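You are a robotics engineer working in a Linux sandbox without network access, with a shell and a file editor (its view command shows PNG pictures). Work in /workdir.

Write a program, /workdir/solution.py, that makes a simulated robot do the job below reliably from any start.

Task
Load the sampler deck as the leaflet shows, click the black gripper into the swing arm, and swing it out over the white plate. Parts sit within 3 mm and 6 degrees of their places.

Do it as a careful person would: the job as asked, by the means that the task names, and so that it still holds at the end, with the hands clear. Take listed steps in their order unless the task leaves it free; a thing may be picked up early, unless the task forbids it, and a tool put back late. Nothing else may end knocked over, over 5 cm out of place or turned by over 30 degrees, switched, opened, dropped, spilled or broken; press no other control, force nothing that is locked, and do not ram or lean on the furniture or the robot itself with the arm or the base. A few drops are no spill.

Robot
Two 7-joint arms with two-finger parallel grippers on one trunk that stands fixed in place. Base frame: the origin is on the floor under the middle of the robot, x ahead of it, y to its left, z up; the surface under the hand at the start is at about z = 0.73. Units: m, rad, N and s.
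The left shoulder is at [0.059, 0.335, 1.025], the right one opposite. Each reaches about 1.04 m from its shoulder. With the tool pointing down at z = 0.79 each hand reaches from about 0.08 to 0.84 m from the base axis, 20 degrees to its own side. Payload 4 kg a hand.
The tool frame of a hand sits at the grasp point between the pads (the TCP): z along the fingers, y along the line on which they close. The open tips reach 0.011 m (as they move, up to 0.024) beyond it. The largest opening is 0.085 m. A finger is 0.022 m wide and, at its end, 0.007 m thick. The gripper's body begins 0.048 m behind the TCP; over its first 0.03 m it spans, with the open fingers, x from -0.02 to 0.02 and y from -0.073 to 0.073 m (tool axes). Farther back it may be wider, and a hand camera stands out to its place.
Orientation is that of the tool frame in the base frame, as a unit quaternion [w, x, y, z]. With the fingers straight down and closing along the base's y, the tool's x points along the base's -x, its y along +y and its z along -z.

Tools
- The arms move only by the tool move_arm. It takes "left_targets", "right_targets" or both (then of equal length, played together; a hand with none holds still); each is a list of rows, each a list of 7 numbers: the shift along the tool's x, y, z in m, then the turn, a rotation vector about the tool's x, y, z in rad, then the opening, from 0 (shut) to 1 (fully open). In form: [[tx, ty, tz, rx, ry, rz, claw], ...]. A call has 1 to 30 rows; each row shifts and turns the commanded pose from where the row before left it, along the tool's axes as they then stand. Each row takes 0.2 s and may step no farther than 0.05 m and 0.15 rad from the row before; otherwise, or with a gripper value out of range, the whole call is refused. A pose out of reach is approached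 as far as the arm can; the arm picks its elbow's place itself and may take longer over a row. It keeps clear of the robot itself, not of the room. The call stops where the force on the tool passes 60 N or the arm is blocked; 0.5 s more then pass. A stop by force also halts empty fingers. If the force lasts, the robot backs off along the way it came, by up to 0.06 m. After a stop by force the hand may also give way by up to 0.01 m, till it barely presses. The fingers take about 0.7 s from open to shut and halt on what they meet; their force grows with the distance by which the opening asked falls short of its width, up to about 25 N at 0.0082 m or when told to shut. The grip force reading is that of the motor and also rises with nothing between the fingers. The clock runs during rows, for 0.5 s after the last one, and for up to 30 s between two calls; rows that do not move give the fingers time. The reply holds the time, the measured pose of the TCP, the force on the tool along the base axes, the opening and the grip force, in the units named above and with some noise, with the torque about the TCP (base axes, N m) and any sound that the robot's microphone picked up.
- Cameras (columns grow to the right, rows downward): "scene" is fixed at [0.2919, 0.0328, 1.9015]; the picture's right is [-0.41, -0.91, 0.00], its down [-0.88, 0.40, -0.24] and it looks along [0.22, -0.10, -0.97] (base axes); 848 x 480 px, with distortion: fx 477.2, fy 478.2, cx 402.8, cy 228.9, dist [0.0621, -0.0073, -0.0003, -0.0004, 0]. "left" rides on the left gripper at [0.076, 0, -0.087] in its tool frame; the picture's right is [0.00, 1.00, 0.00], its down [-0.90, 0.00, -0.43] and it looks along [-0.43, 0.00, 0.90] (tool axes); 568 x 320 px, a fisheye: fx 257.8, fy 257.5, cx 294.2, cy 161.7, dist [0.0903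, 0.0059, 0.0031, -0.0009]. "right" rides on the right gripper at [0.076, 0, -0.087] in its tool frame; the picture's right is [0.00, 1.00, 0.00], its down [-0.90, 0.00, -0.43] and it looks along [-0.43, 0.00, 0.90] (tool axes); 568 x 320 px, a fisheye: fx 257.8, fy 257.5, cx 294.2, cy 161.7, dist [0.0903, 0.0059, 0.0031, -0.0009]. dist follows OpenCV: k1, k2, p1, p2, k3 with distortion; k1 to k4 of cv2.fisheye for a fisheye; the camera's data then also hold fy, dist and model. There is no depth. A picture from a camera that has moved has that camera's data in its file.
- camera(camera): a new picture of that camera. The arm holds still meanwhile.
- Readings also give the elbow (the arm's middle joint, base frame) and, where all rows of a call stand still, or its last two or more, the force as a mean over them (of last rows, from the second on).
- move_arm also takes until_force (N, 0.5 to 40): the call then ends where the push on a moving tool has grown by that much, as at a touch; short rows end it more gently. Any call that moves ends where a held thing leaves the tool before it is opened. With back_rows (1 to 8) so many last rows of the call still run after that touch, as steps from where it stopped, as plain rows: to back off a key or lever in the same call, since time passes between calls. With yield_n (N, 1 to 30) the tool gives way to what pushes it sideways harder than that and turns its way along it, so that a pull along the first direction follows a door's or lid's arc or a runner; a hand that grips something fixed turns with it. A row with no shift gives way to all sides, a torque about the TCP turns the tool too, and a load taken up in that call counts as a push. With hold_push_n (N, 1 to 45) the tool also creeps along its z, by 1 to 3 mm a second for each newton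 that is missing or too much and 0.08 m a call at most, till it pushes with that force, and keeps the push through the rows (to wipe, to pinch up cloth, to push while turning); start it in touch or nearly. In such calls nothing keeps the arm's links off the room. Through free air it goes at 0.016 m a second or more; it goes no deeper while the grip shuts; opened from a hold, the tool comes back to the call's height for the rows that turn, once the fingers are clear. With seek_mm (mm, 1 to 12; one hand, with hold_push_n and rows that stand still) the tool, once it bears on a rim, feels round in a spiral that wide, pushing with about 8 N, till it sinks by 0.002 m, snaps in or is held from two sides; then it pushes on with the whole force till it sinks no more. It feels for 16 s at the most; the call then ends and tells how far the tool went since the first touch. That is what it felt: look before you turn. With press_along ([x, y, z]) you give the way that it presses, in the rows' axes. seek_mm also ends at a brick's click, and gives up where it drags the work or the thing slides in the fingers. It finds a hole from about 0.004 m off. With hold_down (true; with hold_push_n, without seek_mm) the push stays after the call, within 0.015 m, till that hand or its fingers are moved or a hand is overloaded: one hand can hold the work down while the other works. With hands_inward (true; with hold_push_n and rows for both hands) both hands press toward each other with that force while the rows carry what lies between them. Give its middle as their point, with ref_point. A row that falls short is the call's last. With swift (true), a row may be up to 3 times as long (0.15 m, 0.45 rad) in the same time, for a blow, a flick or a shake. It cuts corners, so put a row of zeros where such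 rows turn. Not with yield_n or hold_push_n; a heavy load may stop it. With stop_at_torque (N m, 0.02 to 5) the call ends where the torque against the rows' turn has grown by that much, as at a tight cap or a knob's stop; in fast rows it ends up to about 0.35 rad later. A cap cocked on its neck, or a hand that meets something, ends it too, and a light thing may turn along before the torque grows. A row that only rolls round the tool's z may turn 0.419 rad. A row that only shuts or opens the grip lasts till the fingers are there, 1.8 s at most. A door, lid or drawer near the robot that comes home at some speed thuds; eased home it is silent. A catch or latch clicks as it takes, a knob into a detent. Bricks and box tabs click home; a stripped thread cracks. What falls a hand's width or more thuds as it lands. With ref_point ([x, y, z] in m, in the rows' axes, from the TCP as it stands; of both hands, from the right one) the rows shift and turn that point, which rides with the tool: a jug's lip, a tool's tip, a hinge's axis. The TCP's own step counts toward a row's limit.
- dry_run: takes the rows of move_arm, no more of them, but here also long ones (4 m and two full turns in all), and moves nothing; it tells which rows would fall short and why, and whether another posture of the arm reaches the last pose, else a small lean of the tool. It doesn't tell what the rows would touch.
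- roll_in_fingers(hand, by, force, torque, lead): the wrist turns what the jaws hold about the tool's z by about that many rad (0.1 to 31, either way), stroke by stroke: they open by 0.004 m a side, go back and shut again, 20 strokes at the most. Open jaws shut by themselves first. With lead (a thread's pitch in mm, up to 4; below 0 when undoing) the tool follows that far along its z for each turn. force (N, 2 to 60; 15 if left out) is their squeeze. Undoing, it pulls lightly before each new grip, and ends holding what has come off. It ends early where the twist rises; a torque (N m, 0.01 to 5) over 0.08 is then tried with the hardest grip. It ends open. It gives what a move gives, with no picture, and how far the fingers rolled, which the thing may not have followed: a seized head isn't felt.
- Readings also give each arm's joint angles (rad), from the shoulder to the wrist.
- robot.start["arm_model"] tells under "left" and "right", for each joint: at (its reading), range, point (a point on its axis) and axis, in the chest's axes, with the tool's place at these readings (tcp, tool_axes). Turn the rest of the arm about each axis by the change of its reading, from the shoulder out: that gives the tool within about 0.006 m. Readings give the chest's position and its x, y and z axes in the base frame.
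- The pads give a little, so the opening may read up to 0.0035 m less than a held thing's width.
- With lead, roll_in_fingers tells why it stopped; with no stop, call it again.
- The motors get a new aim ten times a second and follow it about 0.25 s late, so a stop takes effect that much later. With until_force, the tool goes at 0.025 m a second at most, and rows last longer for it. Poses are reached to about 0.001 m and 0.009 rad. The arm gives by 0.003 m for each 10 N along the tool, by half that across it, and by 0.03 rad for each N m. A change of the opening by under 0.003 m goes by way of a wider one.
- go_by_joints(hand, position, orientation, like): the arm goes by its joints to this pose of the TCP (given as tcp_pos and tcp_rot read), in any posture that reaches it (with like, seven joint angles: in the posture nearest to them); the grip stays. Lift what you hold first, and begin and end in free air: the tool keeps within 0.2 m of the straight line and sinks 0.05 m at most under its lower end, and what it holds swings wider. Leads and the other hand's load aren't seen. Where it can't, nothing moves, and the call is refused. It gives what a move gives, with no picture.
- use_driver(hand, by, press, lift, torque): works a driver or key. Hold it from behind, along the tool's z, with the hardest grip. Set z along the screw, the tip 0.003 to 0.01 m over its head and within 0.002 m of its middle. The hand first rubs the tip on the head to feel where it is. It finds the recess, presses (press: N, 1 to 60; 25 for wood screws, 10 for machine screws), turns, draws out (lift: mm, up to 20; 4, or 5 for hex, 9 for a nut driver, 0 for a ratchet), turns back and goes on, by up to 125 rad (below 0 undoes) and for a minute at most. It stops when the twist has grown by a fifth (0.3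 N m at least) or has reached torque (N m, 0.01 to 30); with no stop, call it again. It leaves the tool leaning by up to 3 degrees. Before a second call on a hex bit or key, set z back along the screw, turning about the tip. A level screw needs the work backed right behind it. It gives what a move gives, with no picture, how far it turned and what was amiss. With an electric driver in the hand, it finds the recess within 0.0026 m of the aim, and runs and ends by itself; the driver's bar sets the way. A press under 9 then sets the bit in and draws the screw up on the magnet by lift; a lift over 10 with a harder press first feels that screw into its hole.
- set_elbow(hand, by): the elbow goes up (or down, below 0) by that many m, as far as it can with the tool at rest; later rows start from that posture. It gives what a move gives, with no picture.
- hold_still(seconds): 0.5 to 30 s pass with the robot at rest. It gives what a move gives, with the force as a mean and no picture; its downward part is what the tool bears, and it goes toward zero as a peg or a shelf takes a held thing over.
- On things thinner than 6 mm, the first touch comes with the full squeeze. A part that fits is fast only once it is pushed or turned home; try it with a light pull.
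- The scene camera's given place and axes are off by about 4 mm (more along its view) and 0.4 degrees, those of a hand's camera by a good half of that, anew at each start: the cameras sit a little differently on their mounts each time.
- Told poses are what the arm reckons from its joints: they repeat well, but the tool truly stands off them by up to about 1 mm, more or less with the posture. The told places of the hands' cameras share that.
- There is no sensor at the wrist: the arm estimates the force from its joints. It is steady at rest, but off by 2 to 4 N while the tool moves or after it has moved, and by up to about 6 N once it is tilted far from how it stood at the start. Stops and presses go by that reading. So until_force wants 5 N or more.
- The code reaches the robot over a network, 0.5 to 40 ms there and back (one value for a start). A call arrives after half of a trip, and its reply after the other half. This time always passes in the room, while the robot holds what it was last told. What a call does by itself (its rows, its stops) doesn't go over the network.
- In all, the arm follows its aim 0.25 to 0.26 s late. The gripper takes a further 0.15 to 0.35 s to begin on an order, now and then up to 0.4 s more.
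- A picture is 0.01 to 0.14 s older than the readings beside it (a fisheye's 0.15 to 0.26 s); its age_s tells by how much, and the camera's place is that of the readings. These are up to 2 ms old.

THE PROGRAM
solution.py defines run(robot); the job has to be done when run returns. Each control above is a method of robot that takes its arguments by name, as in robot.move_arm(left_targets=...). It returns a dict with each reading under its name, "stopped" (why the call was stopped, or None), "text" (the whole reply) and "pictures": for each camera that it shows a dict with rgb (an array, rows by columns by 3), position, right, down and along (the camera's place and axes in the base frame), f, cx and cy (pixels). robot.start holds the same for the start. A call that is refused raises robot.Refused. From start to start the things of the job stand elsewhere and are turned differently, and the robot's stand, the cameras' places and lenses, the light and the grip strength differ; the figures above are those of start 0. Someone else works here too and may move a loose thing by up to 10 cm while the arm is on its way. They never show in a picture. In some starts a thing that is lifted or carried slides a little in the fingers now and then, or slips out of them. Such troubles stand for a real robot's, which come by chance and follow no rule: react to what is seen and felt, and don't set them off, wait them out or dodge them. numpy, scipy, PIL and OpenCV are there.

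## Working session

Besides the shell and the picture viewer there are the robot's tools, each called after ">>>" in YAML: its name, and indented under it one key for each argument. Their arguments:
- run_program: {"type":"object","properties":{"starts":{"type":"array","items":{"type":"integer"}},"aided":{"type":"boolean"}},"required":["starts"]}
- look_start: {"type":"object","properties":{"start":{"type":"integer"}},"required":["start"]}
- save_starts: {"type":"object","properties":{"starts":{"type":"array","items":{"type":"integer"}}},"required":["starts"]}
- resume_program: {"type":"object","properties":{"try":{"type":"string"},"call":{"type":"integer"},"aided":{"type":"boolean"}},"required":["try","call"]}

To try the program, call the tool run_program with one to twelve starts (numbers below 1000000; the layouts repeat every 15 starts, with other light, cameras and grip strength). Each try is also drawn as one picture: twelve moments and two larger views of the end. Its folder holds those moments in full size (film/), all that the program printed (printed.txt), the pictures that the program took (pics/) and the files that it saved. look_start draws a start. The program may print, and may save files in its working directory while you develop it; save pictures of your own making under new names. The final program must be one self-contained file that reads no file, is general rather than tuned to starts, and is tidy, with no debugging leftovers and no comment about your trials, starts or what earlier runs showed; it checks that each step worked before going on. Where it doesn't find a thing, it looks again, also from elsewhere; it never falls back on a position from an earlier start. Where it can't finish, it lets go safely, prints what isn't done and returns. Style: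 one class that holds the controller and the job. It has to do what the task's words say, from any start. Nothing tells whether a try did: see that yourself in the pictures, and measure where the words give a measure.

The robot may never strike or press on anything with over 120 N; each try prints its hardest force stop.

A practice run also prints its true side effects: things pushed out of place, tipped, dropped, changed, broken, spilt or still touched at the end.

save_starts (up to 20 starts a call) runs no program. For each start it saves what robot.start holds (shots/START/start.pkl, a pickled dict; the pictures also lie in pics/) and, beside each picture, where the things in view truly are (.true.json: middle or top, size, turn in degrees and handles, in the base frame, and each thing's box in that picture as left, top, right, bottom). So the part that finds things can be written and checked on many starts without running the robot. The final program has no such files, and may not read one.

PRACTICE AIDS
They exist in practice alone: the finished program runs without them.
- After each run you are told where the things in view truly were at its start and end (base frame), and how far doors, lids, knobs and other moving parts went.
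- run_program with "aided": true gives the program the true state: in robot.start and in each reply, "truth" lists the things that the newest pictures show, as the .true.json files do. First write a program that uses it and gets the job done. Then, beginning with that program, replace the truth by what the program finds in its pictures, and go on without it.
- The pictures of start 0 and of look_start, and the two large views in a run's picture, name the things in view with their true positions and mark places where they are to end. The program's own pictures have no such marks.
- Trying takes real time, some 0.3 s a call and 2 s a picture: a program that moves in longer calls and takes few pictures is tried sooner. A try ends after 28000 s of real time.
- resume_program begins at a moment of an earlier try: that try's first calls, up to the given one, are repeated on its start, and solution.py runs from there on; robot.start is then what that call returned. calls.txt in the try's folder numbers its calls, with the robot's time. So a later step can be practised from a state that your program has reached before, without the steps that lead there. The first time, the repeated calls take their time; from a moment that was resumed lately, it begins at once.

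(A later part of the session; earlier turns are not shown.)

>>> run_program:
  starts: [61,62,64,66,67,70]
  aided: true

```text
start 61: the program ran to its end; ended at 1894 s after 678 calls; force stops 0; side effects: none; picture: runs/033_start61/film.png
truly, at the start (base frame, m): tip rack middle [0.568, 0.345, 0.757], turned -164.0 degrees; tube block middle [0.638, 0.2, 0.745], turned 90.0 degrees; blue trough middle [0.66, 0.336, 0.751], turned -174.0 degrees; orange trough middle [0.391, 0.046, 0.751], turned 6.0 degrees; assay plate middle [0.667, -0.288, 0.739], turned -89.0 degrees; plate cover middle [0.428, -0.356, 0.741], turned 142.0 degrees; dye vial middle [0.445, -0.114, 0.761], turned 0.0 degrees; waste cup middle [0.785, -0.314, 0.757], turned -101.0 degrees; red cryo tube middle [0.732, 0.382, 0.762], turned 159.0 degrees; yellow cryo tube middle [0.829, 0.223, 0.762], turned -14.0 degrees; green cryo tube middle [0.716, -0.073, 0.762], turned 163.0 degrees; purple cryo tube middle [0.716, 0.091, 0.762], turned -14.0 degrees; plate gripper middle [0.349, -0.14, 0.782], turned -140.0 degrees; swing arm middle [0.655, -0.15, 0.849], turned to 0.0 degrees (shut 0.0, open 90.0); deck leaflet middle [0.848, -0.023, 0.863], turned -90.0 degrees; roller middle [0.495, -0.451, 0.742], turned -90.0 degrees
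truly, at the end (base frame, m): tip rack middle [0.545, 0.125, 0.769], turned -90.0 degrees; tube block middle [0.545, 0.056, 0.757], turned 90.0 degrees; blue trough middle [0.545, 0.0, 0.763], turned 90.0 degrees; orange trough middle [0.537, -0.078, 0.767], turned 107.0 degrees; assay plate middle [0.667, -0.288, 0.739], turned -89.0 degrees; plate cover middle [0.428, -0.356, 0.741], turned 142.0 degrees; dye vial middle [0.647, 0.03, 0.773], turned -161.0 degrees; waste cup middle [0.647, 0.114, 0.77], turned 25.0 degrees; red cryo tube middle [0.504, 0.056, 0.778], turned -74.0 degrees; yellow cryo tube middle [0.532, 0.056, 0.778], turned 30.0 degrees; green cryo tube middle [0.558, 0.056, 0.778], turned -126.0 degrees; purple cryo tube middle [0.585, 0.056, 0.778], turned 60.0 degrees; plate gripper middle [0.56, -0.125, 0.832], turned 0.0 degrees; green fitting middle [0.398, 0.58, 0.736], turned 0.0 degrees; blue fitting middle [0.361, 0.568, 0.736], turned 0.0 degrees; roller middle [0.495, -0.535, 0.742], turned -90.0 degrees
truly, parts that move: swing arm turns from 0 (shut) to 90 (open) degrees: 0 at the start, 0 to 90 on the way, 90 at the end
The deck is loaded and the gripper is swung out over the plate.

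start 62: the program ran to its end; ended at 2904 s after 1388 calls; force stops 0; side effects: none; picture: runs/033_start62/film.png
truly, at the start (base frame, m): tip rack middle [0.372, -0.026, 0.757], turned -58.0 degrees; tube block middle [0.45, 0.284, 0.745], turned -14.0 degrees; blue trough middle [0.624, 0.201, 0.751], turned 94.0 degrees; orange trough middle [0.359, 0.107, 0.751], turned 99.0 degrees; assay plate middle [0.569, -0.402, 0.739], turned -155.0 degrees; plate cover middle [0.717, -0.366, 0.741], turned 117.0 degrees; dye vial middle [0.601, -0.27, 0.761], turned -124.0 degrees; waste cup middle [0.878, -0.356, 0.757], turned -150.0 degrees; red cryo tube middle [0.619, 0.263, 0.762], turned -170.0 degrees; yellow cryo tube middle [0.669, 0.288, 0.762], turned 115.0 degrees; green cryo tube middle [0.797, 0.355, 0.762], turned -89.0 degrees; purple cryo tube middle [0.447, 0.149, 0.762], turned 66.0 degrees; plate gripper middle [0.468, -0.243, 0.782], turned -142.0 degrees; swing arm middle [0.655, -0.2, 0.849], turned to 0.0 degrees (shut 0.0, open 90.0); roller middle [0.495, -0.501, 0.742], turned -90.0 degrees; deck leaflet middle [0.844, -0.068, 0.863], turned -90.0 degrees
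truly, at the end (base frame, m): tip rack middle [0.537, 0.356, 0.757], turned 128.0 degrees; tube block middle [0.545, 0.006, 0.757], turned 90.0 degrees; blue trough middle [0.545, -0.05, 0.763], turned -90.0 degrees; orange trough middle [0.545, -0.102, 0.763], turned 90.0 degrees; assay plate middle [0.545, -0.175, 0.751], turned 90.0 degrees; plate cover middle [0.546, -0.176, 0.763], turned 90.0 degrees; dye vial middle [0.647, -0.02, 0.773], turned -139.0 degrees; waste cup middle [0.647, 0.065, 0.77], turned -157.0 degrees; red cryo tube middle [0.504, 0.006, 0.778], turned -85.0 degrees; yellow cryo tube middle [0.532, 0.007, 0.778], turned -12.0 degrees; green cryo tube middle [0.375, 0.128, 0.762], turned -38.0 degrees; purple cryo tube middle [0.585, 0.006, 0.778], turned 139.0 degrees; plate gripper middle [0.56, -0.175, 0.832], turned 0.0 degrees; green fitting middle [0.398, 0.53, 0.736], turned 0.0 degrees; blue fitting middle [0.361, 0.518, 0.736], turned 0.0 degrees; roller middle [0.495, -0.543, 0.742], turned -90.0 degrees
truly, parts that move: swing arm turns from 0 (shut) to 90 (open) degrees: 0 at the start, 0 to 90 on the way, 90 at the end
The deck is loaded and the gripper is swung out over the plate.

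start 64: the program ran to its end; ended at 1490 s after 670 calls; force stops 0; side effects: none; picture: runs/033_start64/film.png
truly, at the start (base frame, m): tip rack middle [0.595, 0.398, 0.757], turned 5.0 degrees; tube block middle [0.439, 0.052, 0.745], turned 104.0 degrees; blue trough middle [0.762, 0.142, 0.751], turned -171.0 degrees; orange trough middle [0.451, 0.257, 0.751], turned -169.0 degrees; assay plate middle [0.723, -0.375, 0.739], turned -148.0 degrees; plate cover middle [0.672, -0.258, 0.741], turned -85.0 degrees; dye vial middle [0.597, -0.333, 0.761], turned 6.0 degrees; waste cup middle [0.831, -0.305, 0.757], turned 79.0 degrees; red cryo tube middle [0.64, 0.207, 0.762], turned -97.0 degrees; yellow cryo tube middle [0.722, 0.388, 0.762], turned 88.0 degrees; green cryo tube middle [0.669, 0.333, 0.762], turned -142.0 degrees; purple cryo tube middle [0.882, 0.225, 0.762], turned -64.0 degrees; plate gripper middle [0.493, -0.353, 0.782], turned -146.0 degrees; swing arm middle [0.705, -0.15, 0.849], turned to 0.0 degrees (shut 0.0, open 90.0); cryo tube stand middle [0.79, 0.275, 0.742], turned -90.0 degrees; blue fitting middle [0.411, 0.568, 0.736], turned 0.0 degrees
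truly, at the end (base frame, m): tip rack middle [0.595, 0.125, 0.769], turned 90.0 degrees; tube block middle [0.595, 0.056, 0.757], turned -90.0 degrees; blue trough middle [0.595, 0.0, 0.763], turned -90.0 degrees; orange trough middle [0.595, -0.052, 0.763], turned -90.0 degrees; assay plate middle [0.595, -0.125, 0.751], turned -90.0 degrees; plate cover middle [0.595, -0.125, 0.763], turned -90.0 degrees; dye vial middle [0.696, 0.03, 0.773], turned -4.0 degrees; waste cup middle [0.756, -0.225, 0.752], turned -145.0 degrees; red cryo tube middle [0.556, 0.057, 0.778], turned 130.0 degrees; yellow cryo tube middle [0.583, 0.057, 0.778], turned 88.0 degrees; green cryo tube middle [0.609, 0.057, 0.778], turned 117.0 degrees; purple cryo tube middle [0.636, 0.056, 0.778], turned -139.0 degrees; plate gripper middle [0.61, -0.125, 0.832], turned 1.0 degrees; blue fitting middle [0.411, 0.568, 0.736], turned 0.0 degrees; green fitting middle [0.448, 0.58, 0.736], turned 0.0 degrees; yellow fitting middle [0.374, 0.58, 0.736], turned 0.0 degrees
truly, parts that move: swing arm turns from 0 (shut) to 90 (open) degrees: 0 at the start, 0 to 90 on the way, 90 at the end
The deck is loaded and the gripper is swung out over the plate.

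start 66: the program ran to its end; ended at 884 s after 433 calls; force stops 0; side effects: none; picture: runs/033_start66/film.png
truly, at the start (base frame, m): tip rack middle [0.403, 0.0, 0.757], turned 79.0 degrees; tube block middle [0.41, 0.23, 0.745], turned 6.0 degrees; blue trough middle [0.434, 0.093, 0.751], turned 121.0 degrees; orange trough middle [0.633, 0.258, 0.751], turned -83.0 degrees; assay plate middle [0.651, -0.386, 0.739], turned -109.0 degrees; plate cover middle [0.652, -0.237, 0.741], turned -85.0 degrees; dye vial middle [0.653, -0.309, 0.761], turned 12.0 degrees; waste cup middle [0.804, -0.403, 0.757], turned 176.0 degrees; red cryo tube middle [0.721, 0.342, 0.762], turned -141.0 degrees; yellow cryo tube middle [0.532, 0.275, 0.762], turned -15.0 degrees; green cryo tube middle [0.867, 0.154, 0.762], turned 20.0 degrees; purple cryo tube middle [0.666, 0.175, 0.762], turned 116.0 degrees; plate gripper middle [0.403, -0.19, 0.782], turned 55.0 degrees; swing arm middle [0.705, -0.15, 0.849], turned to 0.0 degrees (shut 0.0, open 90.0); roller middle [0.545, -0.451, 0.742], turned -90.0 degrees; roller middle [0.545, -0.493, 0.742], turned -90.0 degrees
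truly, at the end (base frame, m): tip rack middle [0.595, 0.125, 0.769], turned -90.0 degrees; tube block middle [0.595, 0.056, 0.757], turned 90.0 degrees; blue trough middle [0.595, 0.0, 0.763], turned -90.0 degrees; orange trough middle [0.595, -0.052, 0.763], turned -90.0 degrees; assay plate middle [0.595, -0.125, 0.751], turned -90.0 degrees; plate cover middle [0.595, -0.125, 0.763], turned -90.0 degrees; dye vial middle [0.698, 0.03, 0.773], turned 146.0 degrees; waste cup middle [0.697, 0.115, 0.77], turned -124.0 degrees; red cryo tube middle [0.555, 0.057, 0.778], turned -142.0 degrees; yellow cryo tube middle [0.582, 0.056, 0.778], turned -69.0 degrees; green cryo tube middle [0.609, 0.056, 0.778], turned 35.0 degrees; purple cryo tube middle [0.636, 0.056, 0.778], turned 116.0 degrees; plate gripper middle [0.61, -0.125, 0.832], turned 0.0 degrees; blue fitting middle [0.411, 0.568, 0.736], turned 0.0 degrees; yellow fitting middle [0.374, 0.58, 0.736], turned 0.0 degrees; green fitting middle [0.448, 0.58, 0.736], turned 0.0 degrees
truly, parts that move: swing arm turns from 0 (shut) to 90 (open) degrees: 0 at the start, 0 to 90 on the way, 90 at the end
The deck is loaded and the gripper is swung out over the plate.

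start 67: the program ran to its end; ended at 5995 s after 3649 calls; force stops 0; side effects: none; picture: runs/033_start67/film.png
truly, at the start (base frame, m): tip rack middle [0.455, 0.331, 0.757], turned -176.0 degrees; tube block middle [0.432, 0.156, 0.745], turned -11.0 degrees; blue trough middle [0.606, 0.302, 0.751], turned -99.0 degrees; orange trough middle [0.621, 0.399, 0.751], turned 117.0 degrees; assay plate middle [0.35, -0.29, 0.739], turned -45.0 degrees; plate cover middle [0.631, -0.243, 0.741], turned -85.0 degrees; dye vial middle [0.682, -0.407, 0.761], turned -31.0 degrees; waste cup middle [0.603, -0.401, 0.757], turned 96.0 degrees; red cryo tube middle [0.714, 0.127, 0.762], turned -174.0 degrees; yellow cryo tube middle [0.65, 0.214, 0.762], turned -110.0 degrees; green cryo tube middle [0.504, 0.215, 0.762], turned -125.0 degrees; purple cryo tube middle [0.605, 0.225, 0.762], turned 42.0 degrees; plate gripper middle [0.775, -0.324, 0.782], turned -151.0 degrees; swing arm middle [0.655, -0.15, 0.849], turned to 0.0 degrees (shut 0.0, open 90.0); roller middle [0.495, -0.451, 0.742], turned -90.0 degrees
truly, at the end (base frame, m): tip rack middle [0.545, 0.125, 0.769], turned 90.0 degrees; tube block middle [0.545, 0.056, 0.757], turned -90.0 degrees; blue trough middle [0.545, 0.0, 0.763], turned -90.0 degrees; orange trough middle [0.545, -0.052, 0.763], turned -90.0 degrees; assay plate middle [0.545, -0.125, 0.751], turned 90.0 degrees; plate cover middle [0.544, -0.124, 0.763], turned -90.0 degrees; dye vial middle [0.646, 0.03, 0.773], turned -100.0 degrees; waste cup middle [0.647, 0.115, 0.77], turned -31.0 degrees; red cryo tube middle [0.524, 0.377, 0.762], turned 116.0 degrees; yellow cryo tube middle [0.405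, 0.322, 0.762], turned 21.0 degrees; green cryo tube middle [0.584, 0.316, 0.762], turned -62.0 degrees; purple cryo tube middle [0.375, 0.11, 0.762], turned -32.0 degrees; plate gripper middle [0.56, -0.125, 0.832], turned 1.0 degrees; green fitting middle [0.398, 0.58, 0.736], turned 0.0 degrees; blue fitting middle [0.361, 0.568, 0.736], turned 0.0 degrees; roller middle [0.495, -0.535, 0.742], turned -90.0 degrees
truly, parts that move: swing arm turns from 0 (shut) to 90 (open) degrees: 0 at the start, 0 to 90 on the way, 90 at the end
The deck is loaded and the gripper is swung out over the plate.

start 70: the program ran to its end; ended at 885 s after 418 calls; force stops 0; side effects: none; picture: runs/033_start70/film.png
truly, at the start (base frame, m): tip rack middle [0.5, 0.181, 0.757], turned 40.0 degrees; tube block middle [0.407, -0.03, 0.745], turned -2.0 degrees; blue trough middle [0.752, 0.263, 0.751], turned 89.0 degrees; orange trough middle [0.603, 0.103, 0.751], turned -178.0 degrees; assay plate middle [0.752, -0.493, 0.739], turned -105.0 degrees; plate cover middle [0.901, -0.474, 0.741], turned 10.0 degrees; dye vial middle [0.521, -0.49, 0.761], turned -151.0 degrees; waste cup middle [0.689, -0.39, 0.757], turned -14.0 degrees; red cryo tube middle [0.479, -0.062, 0.762], turned -52.0 degrees; yellow cryo tube middle [0.965, 0.161, 0.762], turned -171.0 degrees; green cryo tube middle [0.717, 0.204, 0.762], turned -75.0 degrees; purple cryo tube middle [0.759, 0.154, 0.762], turned 122.0 degrees; plate gripper middle [0.47, -0.143, 0.782], turned 105.0 degrees; blue fitting middle [0.461, 0.418, 0.736], turned 0.0 degrees; white fitting middle [0.387, 0.418, 0.736], turned 0.0 degrees; yellow fitting middle [0.424, 0.43, 0.736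], turned 0.0 degrees
truly, at the end (base frame, m): tip rack middle [0.645, -0.025, 0.769], turned 90.0 degrees; tube block middle [0.645, -0.094, 0.757], turned -90.0 degrees; blue trough middle [0.645, -0.15, 0.763], turned 90.0 degrees; orange trough middle [0.645, -0.202, 0.763], turned 90.0 degrees; assay plate middle [0.645, -0.275, 0.751], turned -90.0 degrees; plate cover middle [0.645, -0.275, 0.763], turned 90.0 degrees; dye vial middle [0.746, -0.12, 0.773], turned -31.0 degrees; waste cup middle [0.747, -0.036, 0.769], turned -178.0 degrees; red cryo tube middle [0.606, -0.094, 0.778], turned -112.0 degrees; yellow cryo tube middle [0.632, -0.094, 0.778], turned -156.0 degrees; green cryo tube middle [0.66, -0.094, 0.778], turned -121.0 degrees; purple cryo tube middle [0.686, -0.094, 0.778], turned -4.0 degrees; plate gripper middle [0.66, -0.275, 0.832], turned 1.0 degrees; yellow fitting middle [0.424, 0.43, 0.736], turned 0.0 degrees; red fitting middle [0.35, 0.43, 0.736], turned 0.0 degrees; white fitting middle [0.387, 0.418, 0.736], turned 0.0 degrees
truly, parts that move: swing arm turns from 0 (shut) to 90 (open) degrees: 0 at the start, 0 to 90 on the way, 90 at the end
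The deck is loaded and the gripper is swung out over the plate.
```

```bash
cd /workdir; for d in runs/033_start6{1,2}; do echo $d; grep -E 'DROP|astray|GAVE|STRAY|SETBACK|Trace|=====' $d/log.txt | cut -c1-150 | head -110; done
```

```text
runs/033_start61
[26 38s] ===== waste cup right w 0.044 turn 0 final lean 20 cost 1.0 [60.0, 60.0]
[35 74s] DROP waste cup 10 14 [672.7, 27.3, 823.9]
[37 78s] note waste cup SETBACK the way was barred
[46 99s] note purple tube STRAY
[46 99s] astray waste cup m 0.68 [707.9, 63.3, 785.0] up -1.00 TRUE-est [1, 2, -1] tilt 180
[52 115s] astray purple tube m 0.63 [696.6, 94.0, 738.0] up 0.02 TRUE-est [1, 2, 0] tilt 89
[52 115s] ===== waste cup left w 0.044 turn -90 RELAY lean 142 cost 3.6 [60.0, 60.0]
[66 161s] ===== waste cup left w 0.044 turn 90 RELAY lean 60 cost 2.5 [60.0, 60.0]
[79 189s] ===== waste cup left w 0.044 turn 0 final lean -0 cost 0.8 [60.0, 60.0]
[95 217s] ===== dye vial left w 0.028 turn 0 final lean 10 cost 1.0 [44.0, 44.0]
[103 236s] DROP dye vial 8 18 [534.6, -49.0, 774.5]
[105 240s] note dye vial SETBACK the way was barred
[114 261s] astray dye vial m 0.56 [531.5, -82.7, 754.9] up 0.04 TRUE-est [1, 2, 0] tilt 90
[114 261s] ===== dye vial right w 0.028 turn 90 RELAY lean 68 cost 10.5 [44.0, 44.0]
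[127 291s] ===== dye vial right w 0.028 turn 0 final lean 20 cost 1.3 [44.0, 44.0]
[142 319s] ===== tube block left w 0.034 turn 0 final lean 10 cost 3.7 [43.0, 50.0]
[157 346s] ===== blue trough left w 0.028 turn 0 final lean -0 cost 2.0 [44.0, 37.0]
[171 371s] ===== orange trough left w 0.028 turn 0 final lean -0 cost 2.1 [44.0, 37.0]
[179 386s] DROP orange trough 13 15 [525.7, -53.1, 797.9]
[181 390s] note orange trough SETBACK the way was barred
[191 411s] astray orange trough m 0.45 [543.2, -98.9, 760.2] up -0.24 TRUE-est [0, 1, 12] tilt 44
[191 411s] ===== blue trough right w 0.028 turn 0 RELAY lean -0 cost 1.9 [37.0, 44.0]
[210 456s] astray orange trough m 0.49 [542.0, -97.7, 750.0] up -0.04 TRUE-est [1, -1, 18] tilt 44
[216 478s] astray orange trough m 0.48 [543.2, -97.5, 751.2] up -0.06 TRUE-est [0, -1, 17] tilt 44
[222 499s] astray orange trough m 0.48 [542.4, -97.6, 750.1] up -0.03 TRUE-est [1, -1, 17] tilt 44
[228 520s] astray orange trough m 0.49 [542.9, -97.7, 750.9] up -0.04 TRUE-est [0, -1, 17] tilt 44
[234 541s] astray orange trough m 0.48 [541.7, -97.6, 750.1] up -0.02 TRUE-est [1, -1, 17] tilt 44
[240 564s] astray orange trough m 0.49 [542.3, -97.5, 750.3] up -0.03 TRUE-est [1, -1, 17] tilt 44
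[246 585s] astray orange trough m 0.49 [540.1, -98.7, 750.3] up -0.05 TRUE-est [3, 0, 18] tilt 44
[252 608s] astray orange trough m 0.50 [540.8, -97.9, 749.8] up -0.01 TRUE-est [2, -1, 17] tilt 44
[252 608s] note GAVE UP the orange trough would not go to its place orange trough {'name': 'orange trough', 'centre': [0.537, -0.078, 0.767], 'size': 
[252 608s] ===== blue trough left w 0.028 turn 0 final lean -0 cost 1.9 [44.0, 37.0]
[269 648s] ===== tip rack left w 0.05 turn 0 final lean -0 cost 1.6 [66.0, 59.0]
[277 662s] DROP tip rack 10 12 [546.0, 146.6, 773.1]
[279 666s] note tip rack SETBACK the way was barred
[287 681s] astray tip rack m 0.54 [547.0, 144.6, 789.0] up -0.99 TRUE-est [0, -1, 14] tilt 8
[287 681s] ===== tip rack left w 0.05 turn -180 RELAY lean 158 cost 3.8 [66.0, 66.0]
[302 745s] ===== tip rack right w 0.05 turn 0 RELAY lean 60 cost 1.5 [66.0, 66.0]
[306 759s] note tip rack SETBACK it is not where it was
[315 777s] astray tip rack m 0.47 [493.2, 242.8, 779.5] up 0.00 TRUE-est [1, 1, 1] tilt 90
[315 777s] ===== tip rack left w 0.05 turn 1 RELAY lean 60 cost 2.9 [66.0, 66.0]
[329 820s] ===== tip rack right w 0.05 turn 0 final lean -10 cost 1.8 [66.0, 59.0]
[344 851s] ===== purple tube left w 0.065 turn -8 RELAY lean 90 cost 9.0 [81.0, 81.0]
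[360 892s] ===== purple tube right w 0.016 turn 90 RELAY lean 60 cost 4.3 [32.0, 32.0]
[374 926s] ===== purple tube left w 0.018 turn 0 final lean -0 cost 1.2 [34.0, 34.0]
[390 961s] ===== green tube right w 0.018 turn 0 final lean 10 cost 1.7 [34.0, 34.0]
[399 982s] DROP green tube 6 11 [636.0, -9.9, 849.2]
[401 985s] note green tube SETBACK the way was barred
[409 1000s] astray green tube m 0.56 [727.2, -33.2, 738.0] up 0.02 TRUE-est [1, 0, 0] tilt 89
[409 1000s] ===== green tube right w 0.065 turn -172 RELAY lean -90 cost 4.8 [81.0, 81.0]
[423 1041s] ===== green tube left w 0.016 turn -90 RELAY lean -52 cost 5.3 [32.0, 32.0]
[439 1080s] ===== green tube left w 0.018 turn 0 final lean -0 cost 1.3 [34.0, 34.0]
[454 1111s] ===== yellow tube left w 0.018 turn 0 final lean -20 cost 2.9 [34.0, 34.0]
[469 1149s] ===== red tube left w 0.018 turn 0 final lean 10 cost 1.4 [34.0, 34.0]
[478 1169s] DROP red tube 7 13 [494.8, 288.8, 784.1]
[480 1173s] note red tube SETBACK the way was barred
[488 1188s] astray red tube m 0.61 [495.9, 295.7, 738.0] up 0.02 TRUE-est [1, 1, 0] tilt 89
[488 1188s] ===== red tube left w 0.016 turn 90 RELAY lean 69 cost 5.3 [32.0, 32.0]
[501 1221s] ===== red tube right w 0.018 turn 0 final lean 30 cost 2.0 [34.0, 34.0]
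[523 1296s] astray assay plate m 0.77 [666.4, -288.2, 729.0] up 1.00 TRUE-est [1, 0, 1] tilt 0
[529 1338s] astray assay plate m 0.74 [666.4, -288.3, 729.0] up 1.00 TRUE-est [1, 0, 1] tilt 0
[535 1379s] astray assay plate m 0.73 [666.3, -288.2, 729.0] up 1.00 TRUE-est [1, 0, 1] tilt 0
[541 1421s] astray assay plate m 0.82 [666.7, -288.6, 730.4] up 1.00 TRUE-est [0, 0, -1] tilt 0
[548 1464s] astray assay plate m 0.75 [666.5, -288.3, 729.0] up 1.00 TRUE-est [1, 0, 1] tilt 0
[554 1506s] astray assay plate m 0.75 [666.4, -288.3, 729.0] up 1.00 TRUE-est [1, 0, 1] tilt 0
[560 1547s] astray assay plate m 0.84 [666.8, -288.5, 730.5] up 1.00 TRUE-est [0, 0, -1] tilt 0
[566 1589s] astray assay plate m 0.78 [666.4, -288.3, 729.0] up 1.00 TRUE-est [1, 0, 1] tilt 0
[572 1630s] astray assay plate m 0.76 [666.4, -288.2, 729.0] up 1.00 TRUE-est [1, 0, 1] tilt 0
[578 1672s] astray assay plate m 0.74 [666.4, -288.4, 729.0] up 1.00 TRUE-est [1, 0, 1] tilt 0
[578 1672s] note GAVE UP the assay plate would not go to its place assay plate {'name': 'assay plate', 'centre': [0.667, -0.288, 0.739], 'size': [0.05
[584 1685s] ===== black gripper right w 0.034 turn 0 final lean -0 cost 0.7 [50.0, 50.0]
[592 1701s] DROP black gripper 12 21 [511.1, -153.5, 799.5]
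[594 1706s] note black gripper SETBACK the way was barred
[602 1722s] astray black gripper m 0.55 [491.5, -206.4, 774.4] up -0.28 TRUE-est [0, 0, 0] tilt 106
[602 1722s] ===== black gripper left w 0.034 turn 90 RELAY lean 96 cost 3.7 [50.0, 50.0]
[618 1772s] ===== black gripper left w 0.034 turn 90 RELAY lean 68 cost 5.1 [50.0, 50.0]
[633 1799s] ===== black gripper right w 0.034 turn 0 final lean -10 cost 1.8 [50.0, 50.0]
runs/033_start62
[25 31s] ===== waste cup right w 0.044 turn 0 final lean 30 cost 1.3 [60.0, 60.0]
[34 70s] DROP waste cup 9 16 [721.3, -147.0, 849.0]
[36 74s] note waste cup SETBACK the way was barred
[44 89s] astray waste cup m 0.76 [708.2, -157.5, 729.4] up 1.00 TRUE-est [0, 0, 0] tilt 0
[44 89s] ===== waste cup left w 0.044 turn 0 final lean 54 cost 5.2 [53.0, 60.0]
[59 120s] ===== dye vial right w 0.028 turn 0 final lean 20 cost 1.1 [44.0, 44.0]
[74 150s] ===== tube block left w 0.034 turn 0 final lean -0 cost 1.0 [50.0, 50.0]
[89 180s] ===== blue trough left w 0.028 turn 0 final lean -10 cost 3.6 [44.0, 44.0]
[105 210s] ===== orange trough left w 0.028 turn 0 final lean -0 cost 2.1 [44.0, 37.0]
[120 237s] ===== tip rack left w 0.05 turn 0 final lean -0 cost 1.6 [66.0, 59.0]
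[125 250s] note tip rack SETBACK the grip has the wrong width
[134 271s] astray tip rack m 0.61 [357.9, 73.8, 770.7] up -1.00 TRUE-est [-1, 0, 14] tilt 0
[134 271s] ===== tip rack left w 0.05 turn 180 RELAY lean -140 cost 6.5 [66.0, 66.0]
[149 335s] ===== tip rack right w 0.05 turn 0 RELAY lean 60 cost 2.2 [66.0, 66.0]
[153 351s] note tip rack SETBACK it is not where it was
[164 376s] astray tip rack m 0.31 [485.2, 255.5, 779.5] up 0.00 TRUE-est [0, 0, 0] tilt 90
[183 400s] astray tip rack m 0.35 [544.8, -55.5, 797.0] up -1.00 TRUE-est [-41, 331, 10] tilt 90
[203 435s] astray tip rack m 0.53 [543.2, -50.5, 794.6] up -1.00 TRUE-est [-39, 327, 13] tilt 90
[210 473s] astray tip rack m 0.18 [545.9, -54.0, 797.0] up -1.00 TRUE-est [-42, 330, 10] tilt 90
[230 501s] astray tip rack m 0.33 [783.4, -486.4, 788.1] up -1.00 TRUE-est [-280, 762, 19] tilt 90
[250 538s] astray tip rack m 0.51 [772.1, -506.9, 784.5] up -0.99 TRUE-est [-268, 780, 23] tilt 90
[250 538s] ===== tip rack right w 0.05 turn 0 RELAY lean -150 cost 8.3 [66.0, 66.0]
[257 583s] note tip rack SETBACK the grip has the wrong width
[265 599s] astray tip rack m 0.26 [574.7, -143.8, 819.9] up 0.13 TRUE-est [-93, 405, -43] tilt 90
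[284 622s] astray tip rack m 0.33 [544.9, -55.5, 797.0] up -1.00 TRUE-est [-41, 331, 10] tilt 90
[304 660s] astray tip rack m 0.44 [769.8, -518.8, 753.0] up 0.12 TRUE-est [-266, 768, 24] tilt 90
[304 660s] ===== tip rack right w 0.055 turn -178 RELAY lean -90 cost 3.4 [71.0, 71.0]
[310 702s] note tip rack SETBACK the grip has the wrong width
[320 725s] astray tip rack m 0.34 [545.8, 74.6, 741.5] up 1.00 TRUE-est [-42, 202, 11] tilt 90
[339 748s] astray tip rack m 0.32 [797.9, -486.2, 788.4] up -1.00 TRUE-est [-294, 761, 19] tilt 90
[359 785s] astray tip rack m 0.49 [545.5, -30.5, 766.0] up 0.05 TRUE-est [-41, 334, 13] tilt 90
[367 825s] astray tip rack m 0.22 [479.5, -245.0, 824.5] up -1.00 TRUE-est [24, 521, -17] tilt 90
[386 850s] astray tip rack m 0.36 [544.8, -55.8, 796.1] up -1.00 TRUE-est [-41, 332, 11] tilt 90
[406 888s] astray tip rack m 0.48 [546.0, -35.1, 769.9] up 0.02 TRUE-est [-42, 338, 10] tilt 90
[406 888s] ===== tube block left w 0.034 turn 0 RELAY lean -0 cost 5.3 [40.0, 50.0]
[427 959s] astray tip rack m 0.17 [475.2, -250.7, 795.2] up -1.00 TRUE-est [29, 524, 12] tilt 90
[446 983s] astray tip rack m 0.34 [545.0, -55.5, 797.0] up -1.00 TRUE-est [-41, 331, 10] tilt 90
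[466 1021s] astray tip rack m 0.47 [540.1, -99.9, 794.4] up -1.00 TRUE-est [-36, 375, 13] tilt 90
[474 1064s] astray tip rack m 0.19 [546.0, -55.3, 846.3] up -0.47 TRUE-est [-42, 307, -53] tilt 90
[493 1090s] astray tip rack m 0.34 [780.2, -486.6, 787.6] up -1.00 TRUE-est [-276, 762, 20] tilt 90
[513 1126s] astray tip rack m 0.48 [544.7, -96.8, 789.8] up -1.00 TRUE-est [-41, 372, 17] tilt 90
[513 1126s] note GAVE UP the tip rack would not go to its place tip rack {'name': 'tip rack', 'centre': [0.504, 0.276, 0.78], 'size': [0.05, 0.1, 0.05
[513 1126s] ===== tube block left w 0.034 turn 0 final lean -0 cost 2.3 [50.0, 43.0]
[528 1168s] ===== purple tube left w 0.018 turn 0 final lean -0 cost 1.2 [34.0, 34.0]
[536 1184s] DROP purple tube 4 9 [493.7, 100.3, 799.5]
[538 1188s] note purple tube SETBACK the way was barred
[546 1203s] astray purple tube m 0.61 [479.1, 102.1, 750.3] up -0.17 TRUE-est [-1, 0, 0] tilt 102
[546 1203s] ===== purple tube left w 0.016 turn -90 RELAY lean 62 cost 11.3 [32.0, 32.0]
[561 1243s] ===== purple tube right w 0.018 turn 0 final lean -0 cost 1.2 [34.0, 34.0]
[577 1277s] ===== green tube left w 0.018 turn 0 final lean 20 cost 1.7 [34.0, 34.0]
[586 1298s] DROP green tube 8 11 [587.2, 119.3, 789.5]
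[588 1302s] note green tube SETBACK the way was barred
[596 1317s] astray green tube m 0.63 [592.8, 145.8, 738.0] up 0.02 TRUE-est [-1, 1, 0] tilt 89
[596 1317s] ===== green tube left w 0.016 turn 90 RELAY lean 69 cost 5.6 [32.0, 32.0]
[603 1336s] note green tube SETBACK it is not in the fingers as it should be
[611 1354s] astray green tube m 0.60 [592.7, 146.1, 738.0] up 0.02 TRUE-est [0, 1, -1] tilt 89
[611 1354s] ===== green tube left w 0.016 turn 90 RELAY lean 69 cost 5.6 [32.0, 32.0]
[617 1371s] note green tube SETBACK it is not in the fingers as it should be
[625 1388s] astray green tube m 0.62 [591.7, 146.1, 738.0] up 0.02 TRUE-est [-1, 1, 0] tilt 89
[625 1388s] ===== green tube left w 0.016 turn 90 RELAY lean 69 cost 5.6 [32.0, 32.0]
[631 1404s] note green tube SETBACK it is not in the fingers as it should be
[639 1421s] astray green tube m 0.61 [584.6, 147.4, 738.0] up 0.02 TRUE-est [-1, 1, -1] tilt 89
[639 1421s] ===== green tube left w 0.016 turn 90 RELAY lean 69 cost 5.6 [32.0, 32.0]
[645 1437s] note green tube SETBACK it is not in the fingers as it should be
[653 1454s] astray green tube m 0.58 [585.6, 146.9, 738.0] up 0.02 TRUE-est [-1, 1, -1] tilt 89
[653 1454s] ===== green tube left w 0.016 turn 90 RELAY lean 69 cost 5.6 [32.0, 32.0]
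[659 1471s] note green tube SETBACK it is not in the fingers as it should be
[667 1488s] astray green tube m 0.63 [586.9, 146.4, 738.0] up 0.02 TRUE-est [0, 1, -1] tilt 89
[667 1488s] ===== green tube left w 0.016 turn 90 RELAY lean 69 cost 5.6 [32.0, 32.0]
[673 1506s] note green tube SETBACK it is not in the fingers as it should be
[681 1523s] astray green tube m 0.62 [587.4, 145.8, 738.0] up 0.02 TRUE-est [0, 1, -1] tilt 89
[681 1523s] ===== green tube left w 0.016 turn 90 RELAY lean 69 cost 5.7 [32.0, 32.0]
[687 1540s] note green tube SETBACK it is not in the fingers as it should be
[695 1557s] astray green tube m 0.63 [587.2, 146.3, 738.0] up 0.02 TRUE-est [0, 0, 0] tilt 89
[695 1557s] ===== green tube left w 0.016 turn 90 RELAY lean 69 cost 5.7 [32.0, 32.0]
[701 1574s] note green tube SETBACK it is not in the fingers as it should be
[709 1591s] astray green tube m 0.62 [588.8, 145.6, 738.0] up 0.02 TRUE-est [-1, 1, 0] tilt 89
[709 1591s] ===== green tube left w 0.016 turn 90 RELAY lean 69 cost 5.7 [32.0, 32.0]
[773 1676s] note green tube SETBACK it jams
[841 1758s] astray green tube m 0.66 [375.9, 126.5, 729.3] up 1.00 TRUE-est [-1, 1, -1] tilt 0
[841 1758s] note GAVE UP the green tube would not go to its place green tube {'name': 'green cryo tube', 'centre': [0.375, 0.128, 0.762], 'size': [0.0
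[841 1758s] ===== yellow tube left w 0.018 turn 0 final lean -0 cost 1.2 [34.0, 34.0]
[850 1780s] DROP yellow tube 5 11 [618.4, 182.2, 798.9]
[852 1784s] note yellow tube SETBACK the way was barred
[860 1799s] note red tube STRAY
[860 1799s] astray yellow tube m 0.57 [504.9, 116.8, 738.0] up 0.02 TRUE-est [0, 1, 0] tilt 89
[866 1816s] astray red tube m 0.18 [668.6, 3.2, 818.0] up -0.46 TRUE-est [156, 370, -64] tilt 89
[885 1840s] astray red tube m 0.65 [813.8, 310.1, 738.0] up 0.02 TRUE-est [-1, 1, 0] tilt 89
[885 1840s] ===== yellow tube left w 0.016 turn 90 RELAY lean 69 cost 6.1 [32.0, 32.0]
[917 1903s] ===== yellow tube right w 0.018 turn 0 final lean 20 cost 1.6 [34.0, 34.0]
[932 1937s] ===== red tube left w 0.065 turn -8 RELAY lean -90 cost 3.2 [81.0, 81.0]
[946 1973s] ===== red tube left w 0.016 turn 90 RELAY lean 60 cost 4.3 [32.0, 32.0]
[959 2001s] ===== red tube left w 0.018 turn 0 final lean -0 cost 1.3 [34.0, 34.0]
[974 2030s] ===== assay plate right w 0.054 turn 0 final lean -0 cost 4.3 [70.0, 70.0]
[990 2068s] ===== plate cover right w 0.032 turn 90 final lean -0 cost 3.8 [48.0, 48.0]
[1000 2093s] DROP plate cover 11 14 [545.7, -175.9, 873.4]
[1002 2098s] note plate cover SETBACK the way was barred
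[1010 2115s] astray plate cover m 0.53 [545.3, -223.2, 748.4] up 0.91 
[1010 2115s] ===== plate cover right w 0.008 turn 0 final lean 10 cost 5.9 [24.0, 24.0]
[1037 2165s] note black gripper STRAY
[1037 2165s] astray orange trough m 0.18 [556.0, -71.6, 804.6] up -0.03 
[1056 2190s] astray orange trough m 0.33 [553.9, -60.0, 803.6] up 0.09 
[1076 2224s] astray orange trough m 0.32 [541.1, -104.1, 809.1] up -0.58 
[1084 2255s] note orange trough STRAY
[1084 2255s] astray black gripper m 0.50 [480.9, -223.5, 736.5] up 0.47 
[1090 2282s] astray orange trough m 0.21 [561.1, -93.1, 788.8] up 1.00 
[1109 2306s] astray orange trough m 0.29 [557.6, -88.6, 835.1] up -1.00 
[1129 2340s] astray orange trough m 0.36 [548.0, -136.6, 822.1] up -0.88 
[1129 2340s] ===== orange trough left w 0.028 turn -180 RELAY lean 150 cost 9.2 [44.0, 44.0]
[1133 2376s] note orange trough SETBACK it is not where it was
```

```bash
cd /workdir; for d in runs/033_start6{4,6} runs/033_start70; do echo $d; grep -E 'DROP|astray|GAVE|STRAY|SETBACK|Trace|RELAY' $d/log.txt | grep -v 'way was barred' | cut -c1-125 | head -60; done
```

```text
runs/033_start64
[34 66s] DROP waste cup 7 15 [779.5, -138.5, 849.1]
[44 85s] astray waste cup m 0.58 [742.5, -202.7, 752.1] up -0.00 TRUE-est [-2, 0, 0] tilt 90
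[44 85s] ===== plate cover right w 0.008 turn 0 RELAY lean 10 cost 4.2 [24.0, 24.0]
[52 108s] DROP plate cover 13 21 [537.8, -70.9, 774.3]
[63 127s] astray plate cover m 0.48 [511.7, -69.1, 739.2] up 0.95 TRUE-est [-2, -1, 1] tilt 19
[63 127s] ===== assay plate right w 0.054 turn 0 RELAY lean -0 cost 3.6 [70.0, 70.0]
[83 177s] astray waste cup m 0.64 [742.6, -202.4, 752.1] up -0.00 TRUE-est [-2, 0, 0] tilt 90
[89 195s] astray waste cup m 0.64 [742.6, -202.6, 752.1] up -0.00 TRUE-est [-2, 0, 0] tilt 90
[95 213s] astray waste cup m 0.64 [742.3, -202.8, 752.1] up -0.00 TRUE-est [-2, 0, 0] tilt 90
[101 230s] astray waste cup m 0.64 [742.5, -202.5, 752.1] up -0.00 TRUE-est [-2, 0, 0] tilt 90
[107 248s] astray waste cup m 0.62 [742.5, -202.6, 752.1] up -0.00 TRUE-est [-2, 0, 0] tilt 90
[113 265s] astray waste cup m 0.63 [742.3, -202.6, 752.1] up -0.00 TRUE-est [-2, 0, 0] tilt 90
[119 282s] astray waste cup m 0.60 [742.2, -202.6, 752.1] up -0.00 TRUE-est [-2, 0, 0] tilt 90
[119 282s] note GAVE UP the waste cup would not go to its place waste cup {'name': 'waste cup', 'centre': [0.756, -0.225, 0.7
[158 365s] DROP blue trough 9 15 [629.6, 99.0, 799.4]
[168 383s] astray blue trough m 0.63 [644.3, 145.9, 763.9] up -0.09 TRUE-est [1, -1, 0] tilt 83
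[168 383s] ===== blue trough right w 0.043 turn 176 RELAY lean 90 cost 2.4 [59.0, 59.0]
[185 428s] ===== blue trough left w 0.028 turn 0 RELAY lean 60 cost 3.7 [44.0, 44.0]
[189 444s] note blue trough SETBACK it is not where it was
[197 458s] astray blue trough m 0.54 [442.9, 92.7, 779.5] up 0.00 TRUE-est [0, -1, 0] tilt 90
[197 458s] ===== blue trough left w 0.028 turn 0 RELAY lean 60 cost 3.7 [44.0, 44.0]
[250 568s] DROP tip rack 11 14 [555.3, 171.4, 774.2]
[260 586s] astray tip rack m 0.46 [597.7, -5.7, 791.2] up -1.00 TRUE-est [-39, 194, 1] tilt 24
[260 586s] ===== plate cover right w 0.008 turn 0 RELAY lean -10 cost 3.2 [24.0, 24.0]
[275 632s] ===== tube block right w 0.034 turn 0 RELAY lean 10 cost 5.9 [40.0, 50.0]
[288 665s] ===== tube block right w 0.034 turn 0 RELAY lean -0 cost 1.1 [50.0, 50.0]
[307 710s] astray tip rack m 0.40 [561.9, 192.1, 781.5] up -0.94 TRUE-est [-2, 5, 9] tilt 24
[307 710s] ===== tip rack left w 0.05 turn 0 RELAY lean 150 cost 10.9 [66.0, 66.0]
[322 752s] ===== tip rack right w 0.05 turn 0 RELAY lean 60 cost 1.6 [66.0, 66.0]
[326 765s] note tip rack SETBACK it is not where it was
[335 783s] astray tip rack m 0.53 [596.3, 63.7, 766.6] up -0.00 TRUE-est [-82, 232, 14] tilt 90
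[341 806s] astray tip rack m 0.24 [610.0, 1.4, 839.6] up -1.00 TRUE-est [-95, 267, -32] tilt 90
[360 830s] astray tip rack m 0.39 [514.5, 240.2, 779.5] up 0.00 TRUE-est [0, 1, 1] tilt 90
[360 830s] ===== tip rack left w 0.05 turn 5 RELAY lean 60 cost 3.1 [66.0, 66.0]
[429 991s] DROP green tube 7 11 [627.8, 149.0, 848.9]
[439 1010s] note red tube STRAY
[439 1010s] astray green tube m 0.63 [616.9, 208.0, 738.0] up 0.02 TRUE-est [1, 0, 0] tilt 89
[446 1029s] astray red tube m 0.60 [627.7, 209.1, 738.0] up 0.02 TRUE-est [1, 0, 0] tilt 89
[446 1029s] ===== green tube left w 0.016 turn -90 RELAY lean -51 cost 6.1 [32.0, 32.0]
[489 1132s] ===== red tube left w 0.016 turn 90 RELAY lean 59 cost 4.4 [32.0, 32.0]
[497 1152s] DROP red tube 19 27 [436.5, -41.7, 807.9]
[508 1175s] astray red tube m 0.63 [360.8, 39.8, 738.0] up 0.02 TRUE-est [-2, -1, 0] tilt 89
[508 1175s] ===== red tube right w 0.016 turn 90 RELAY lean 59 cost 11.4 [22.0, 32.0]
[615 1371s] DROP black gripper 18 20 [695.7, -275.0, 812.5]
[625 1393s] astray black gripper m 0.54 [697.0, -274.6, 730.0] up 1.00 TRUE-est [-2, 0, 0] tilt 0
runs/033_start66
[48 96s] DROP dye vial 14 19 [625.5, -47.1, 799.5]
[59 116s] astray dye vial m 0.48 [604.4, -45.7, 755.7] up -0.00 TRUE-est [-1, -1, 0] tilt 90
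[59 116s] ===== dye vial right w 0.028 turn 90 RELAY lean -44 cost 5.0 [44.0, 44.0]
[96 201s] DROP tube block 14 14 [596.5, 56.8, 761.6]
[117 240s] note black gripper STRAY
[117 240s] astray tube block m 0.79 [425.9, -100.6, 729.5] up 1.00 TRUE-est [-1, 0, 0] tilt 0
[123 253s] astray black gripper m 0.55 [336.1, -302.7, 746.2] up 0.00 TRUE-est [0, -1, 0] tilt 90
[146 306s] DROP blue trough 5 9 [515.2, 46.4, 798.6]
[156 325s] astray blue trough m 0.78 [477.6, 53.9, 736.4] up 0.99 TRUE-est [0, -1, -1] tilt 7
[197 411s] DROP tip rack 10 10 [595.1, 125.7, 761.3]
[217 445s] astray tip rack m 0.81 [395.7, 108.8, 730.0] up 1.00 TRUE-est [0, -1, 0] tilt 0
[270 552s] DROP yellow tube 8 9 [542.0, 57.0, 788.9]
[290 588s] astray yellow tube m 0.78 [426.3, 110.0, 729.6] up 1.00 TRUE-est [0, -1, -1] tilt 0
[355 715s] ===== black gripper right w 0.034 turn 0 RELAY lean 90 cost 2.5 [50.0, 50.0]
[371 748s] ===== black gripper left w 0.034 turn 0 RELAY lean 60 cost 3.1 [50.0, 50.0]
runs/033_start70
[34 64s] DROP waste cup 6 12 [597.2, -194.2, 774.1]
[44 83s] astray waste cup m 0.81 [551.4, -183.4, 735.5] up 0.96 TRUE-est [0, 0, 1] tilt 18
[83 173s] DROP tube block 11 18 [570.4, -29.1, 823.1]
[94 197s] astray tube block m 0.67 [512.3, -36.4, 729.5] up 1.00 TRUE-est [0, 0, 0] tilt 0
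[132 279s] DROP orange trough 16 18 [645.6, -202.6, 823.9]
[143 300s] astray orange trough m 0.74 [594.5, -211.6, 748.8] up 0.97 TRUE-est [0, 0, 0] tilt 13
[180 368s] DROP purple tube 5 9 [723.1, 31.8, 825.2]
[190 386s] astray purple tube m 0.57 [767.3, 156.7, 738.0] up 0.02 TRUE-est [0, 1, 0] tilt 89
[190 386s] ===== purple tube left w 0.016 turn 90 RELAY lean 109 cost 6.8 [32.0, 32.0]
[203 420s] ===== purple tube right w 0.016 turn -90 RELAY lean -60 cost 10.9 [32.0, 32.0]
[322 661s] DROP black gripper 10 12 [676.1, -385.4, 816.0]
[332 680s] astray black gripper m 0.53 [647.3, -441.8, 746.2] up 0.00 TRUE-est [-1, 1, 0] tilt 90
[332 680s] ===== black gripper right w 0.034 turn 180 RELAY lean -90 cost 3.1 [50.0, 50.0]
[347 736s] ===== black gripper right w 0.034 turn -180 RELAY lean -60 cost 4.5 [50.0, 50.0]
[362 763s] ===== black gripper left w 0.034 turn 0 RELAY lean -10 cost 2.5 [50.0, 50.0]
```

```bash
cd /workdir && grep -E 'DROP|astray|GAVE|STRAY|SETBACK|Trace|=====' runs/033_start67/log.txt | grep -v 'way was barred' | cut -c1-125 | head -64; echo ...; grep -E 'DROP|astray|GAVE|STRAY|SETBACK|Trace|=====' runs/033_start62/log.txt | grep -v 'way was barred' | cut -c1-125 | tail -22
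```

```text
[25 31s] ===== waste cup right w 0.044 turn 0 final lean 20 cost 1.0 [60.0, 60.0]
[34 68s] DROP waste cup 13 19 [572.8, -12.7, 773.5]
[44 88s] astray waste cup m 0.76 [551.4, -19.2, 742.0] up 1.00 TRUE-est [2, 0, 0] tilt 0
[44 88s] ===== waste cup left w 0.044 turn 0 final lean -0 cost 0.8 [60.0, 60.0]
[54 110s] note waste cup SETBACK it is not seen in the fingers
[76 151s] astray waste cup m 0.75 [374.2, -11.9, 730.0] up 1.00 TRUE-est [1, 1, 1] tilt 0
[76 151s] ===== waste cup left w 0.044 turn 0 final lean -0 cost 0.8 [60.0, 60.0]
[91 181s] ===== dye vial right w 0.028 turn 0 final lean 10 cost 0.9 [44.0, 44.0]
[100 205s] DROP dye vial 12 26 [530.5, -186.1, 774.4]
[111 227s] astray dye vial m 0.42 [540.6, -198.6, 743.7] up -0.00 TRUE-est [1, 0, 0] tilt 90
[111 227s] ===== dye vial left w 0.028 turn -90 RELAY lean 110 cost 7.1 [37.0, 44.0]
[125 262s] ===== dye vial left w 0.028 turn 90 RELAY lean 60 cost 3.3 [44.0, 44.0]
[138 287s] ===== dye vial left w 0.028 turn 0 final lean 10 cost 0.9 [44.0, 44.0]
[154 317s] ===== tube block right w 0.034 turn 0 final lean 20 cost 2.3 [50.0, 50.0]
[164 338s] DROP tube block 8 14 [495.6, 95.6, 773.9]
[175 364s] astray tube block m 0.56 [481.0, 92.4, 776.3] up -0.97 TRUE-est [1, 1, 1] tilt 13
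[175 364s] ===== tube block left w 0.034 turn 0 RELAY lean -131 cost 3.4 [50.0, 50.0]
[191 405s] ===== tube block left w 0.034 turn 180 RELAY lean 52 cost 3.5 [50.0, 50.0]
[205 441s] ===== tube block left w 0.034 turn 0 final lean 10 cost 1.1 [50.0, 50.0]
[219 466s] ===== blue trough left w 0.028 turn 0 final lean -0 cost 2.1 [44.0, 37.0]
[227 480s] DROP blue trough 8 12 [558.5, 75.3, 823.4]
[237 498s] astray blue trough m 0.58 [559.7, 143.7, 760.7] up -0.00 TRUE-est [1, 0, -1] tilt 90
[237 498s] ===== blue trough right w 0.043 turn -4 RELAY lean -90 cost 2.9 [59.0, 59.0]
[252 560s] ===== blue trough left w 0.028 turn 0 RELAY lean 60 cost 3.5 [44.0, 44.0]
[271 607s] astray blue trough m 0.50 [433.3, -42.7, 750.7] up -0.04 TRUE-est [1, 1, 1] tilt 90
[271 607s] ===== blue trough left w 0.043 turn 6 RELAY lean 90 cost 6.4 [59.0, 59.0]
[287 650s] ===== blue trough right w 0.028 turn 0 RELAY lean 60 cost 2.5 [44.0, 44.0]
[302 686s] ===== blue trough right w 0.028 turn 0 final lean 20 cost 2.3 [44.0, 37.0]
[318 718s] ===== orange trough left w 0.028 turn 0 final lean -0 cost 2.1 [44.0, 37.0]
[328 738s] DROP orange trough 9 14 [567.2, 83.0, 825.6]
[339 758s] astray orange trough m 0.68 [560.8, 167.7, 757.5] up -0.11 TRUE-est [0, 1, -1] tilt 93
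[339 758s] ===== orange trough left w 0.043 turn 169 RELAY lean 90 cost 6.0 [59.0, 59.0]
[352 805s] ===== orange trough right w 0.028 turn 0 RELAY lean 60 cost 2.0 [44.0, 44.0]
[368 843s] ===== orange trough right w 0.028 turn 0 final lean 20 cost 2.5 [44.0, 37.0]
[385 874s] ===== tip rack left w 0.05 turn 0 final lean -0 cost 1.6 [66.0, 59.0]
[395 895s] DROP tip rack 9 14 [439.9, 160.5, 773.5]
[405 914s] astray tip rack m 0.68 [407.7, 163.0, 730.0] up 1.00 TRUE-est [0, 1, 0] tilt 0
[405 914s] ===== tip rack right w 0.05 turn 0 final lean 10 cost 1.7 [66.0, 66.0]
[421 954s] ===== purple tube left w 0.018 turn 0 final lean -0 cost 1.2 [34.0, 34.0]
[445 995s] note purple tube SETBACK it jams
[461 1029s] astray purple tube m 0.65 [374.1, -10.2, 728.2] up 1.00 TRUE-est [2, 1, 1] tilt 0
[461 1029s] ===== purple tube left w 0.018 turn 0 final lean -0 cost 1.2 [34.0, 34.0]
[525 1119s] note purple tube SETBACK it jams
[541 1153s] astray purple tube m 0.57 [433.4, 289.6, 728.2] up 1.00 TRUE-est [2, 0, 1] tilt 0
[541 1153s] ===== purple tube left w 0.018 turn 0 final lean -0 cost 1.2 [34.0, 34.0]
[605 1241s] note purple tube SETBACK it jams
[621 1278s] astray purple tube m 0.59 [432.3, 288.6, 728.2] up 1.00 TRUE-est [1, 0, 1] tilt 0
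[621 1278s] ===== purple tube left w 0.018 turn 0 final lean -0 cost 1.2 [34.0, 34.0]
[684 1365s] note purple tube SETBACK it jams
[700 1401s] astray purple tube m 0.57 [431.8, 290.5, 728.2] up 1.00 TRUE-est [1, 0, 1] tilt 0
[700 1401s] ===== purple tube left w 0.018 turn 0 final lean -0 cost 1.2 [34.0, 34.0]
[763 1489s] note purple tube SETBACK it jams
[778 1517s] astray purple tube m 0.65 [373.8, 108.7, 728.2] up 1.00 TRUE-est [1, 0, 1] tilt 0
[778 1517s] ===== purple tube left w 0.018 turn 0 final lean -0 cost 1.2 [34.0, 34.0]
[842 1606s] note purple tube SETBACK it jams
[857 1642s] astray purple tube m 0.61 [552.6, 288.7, 728.2] up 1.00 TRUE-est [1, 0, 1] tilt 0
[857 1642s] ===== purple tube left w 0.018 turn 0 final lean -0 cost 1.2 [34.0, 34.0]
[920 1731s] note purple tube SETBACK it jams
[936 1768s] astray purple tube m 0.58 [553.8, 288.7, 728.2] up 1.00 TRUE-est [1, 0, 1] tilt 0
[936 1768s] ===== purple tube left w 0.018 turn 0 final lean -0 cost 1.2 [34.0, 34.0]
[999 1859s] note purple tube SETBACK it jams
[1014 1893s] astray purple tube m 0.60 [434.4, 289.0, 728.2] up 1.00 TRUE-est [1, 0, 1] tilt 0
[1014 1893s] ===== purple tube left w 0.018 turn 0 final lean -0 cost 1.2 [34.0, 34.0]
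[1077 1979s] note purple tube SETBACK it jams
...
[1129 2340s] ===== orange trough left w 0.028 turn -180 RELAY lean 150 cost 9.2 [44.0, 44.0]
[1133 2376s] note orange trough SETBACK it is not where it was
[1142 2396s] astray orange trough m 0.21 [559.7, -115.7, 831.6] up -0.99 
[1161 2420s] astray orange trough m 0.29 [553.4, -117.4, 798.9] up -0.08 
[1181 2452s] astray orange trough m 0.40 [547.7, -136.3, 821.4] up -0.82 
[1181 2452s] ===== orange trough right w 0.028 turn 0 RELAY lean -180 cost 1.4 [44.0, 44.0]
[1188 2484s] note orange trough SETBACK the grip has the wrong width
[1197 2500s] astray orange trough m 0.24 [559.2, -106.3, 833.2] up -1.00 
[1216 2524s] astray orange trough m 0.32 [552.9, -117.6, 802.0] up -0.13 
[1236 2558s] astray orange trough m 0.34 [538.2, -104.5, 808.8] up -0.55 
[1236 2558s] ===== orange trough right w 0.043 turn 0 RELAY lean 90 cost 2.3 [59.0, 59.0]
[1239 2579s] note orange trough SETBACK it is not where it was
[1247 2594s] astray orange trough m 0.26 [554.0, -112.7, 799.6] up 0.03 
[1267 2621s] astray orange trough m 0.17 [554.2, -74.3, 804.5] up -0.03 
[1287 2653s] astray orange trough m 0.18 [550.0, -113.9, 785.8] up 0.88 
[1287 2653s] note GAVE UP the orange trough was lost orange trough {'name': 'orange trough', 'centre': [0.545, -0.102, 0.763]
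[1295 2682s] ===== black gripper right w 0.034 turn 0 RELAY lean -52 cost 2.2 [50.0, 50.0]
[1303 2700s] DROP black gripper 14 17 [375.3, -34.8, 800.2]
[1313 2720s] astray black gripper m 0.45 [284.2, -150.5, 746.2] up -0.00 
[1313 2720s] ===== black gripper left w 0.034 turn -2 RELAY lean -120 cost 3.0 [50.0, 50.0]
[1329 2773s] ===== black gripper left w 0.034 turn -180 RELAY lean -60 cost 2.8 [50.0, 50.0]
[1344 2803s] ===== black gripper left w 0.034 turn 0 final lean 46 cost 3.1 [50.0, 50.0]
```

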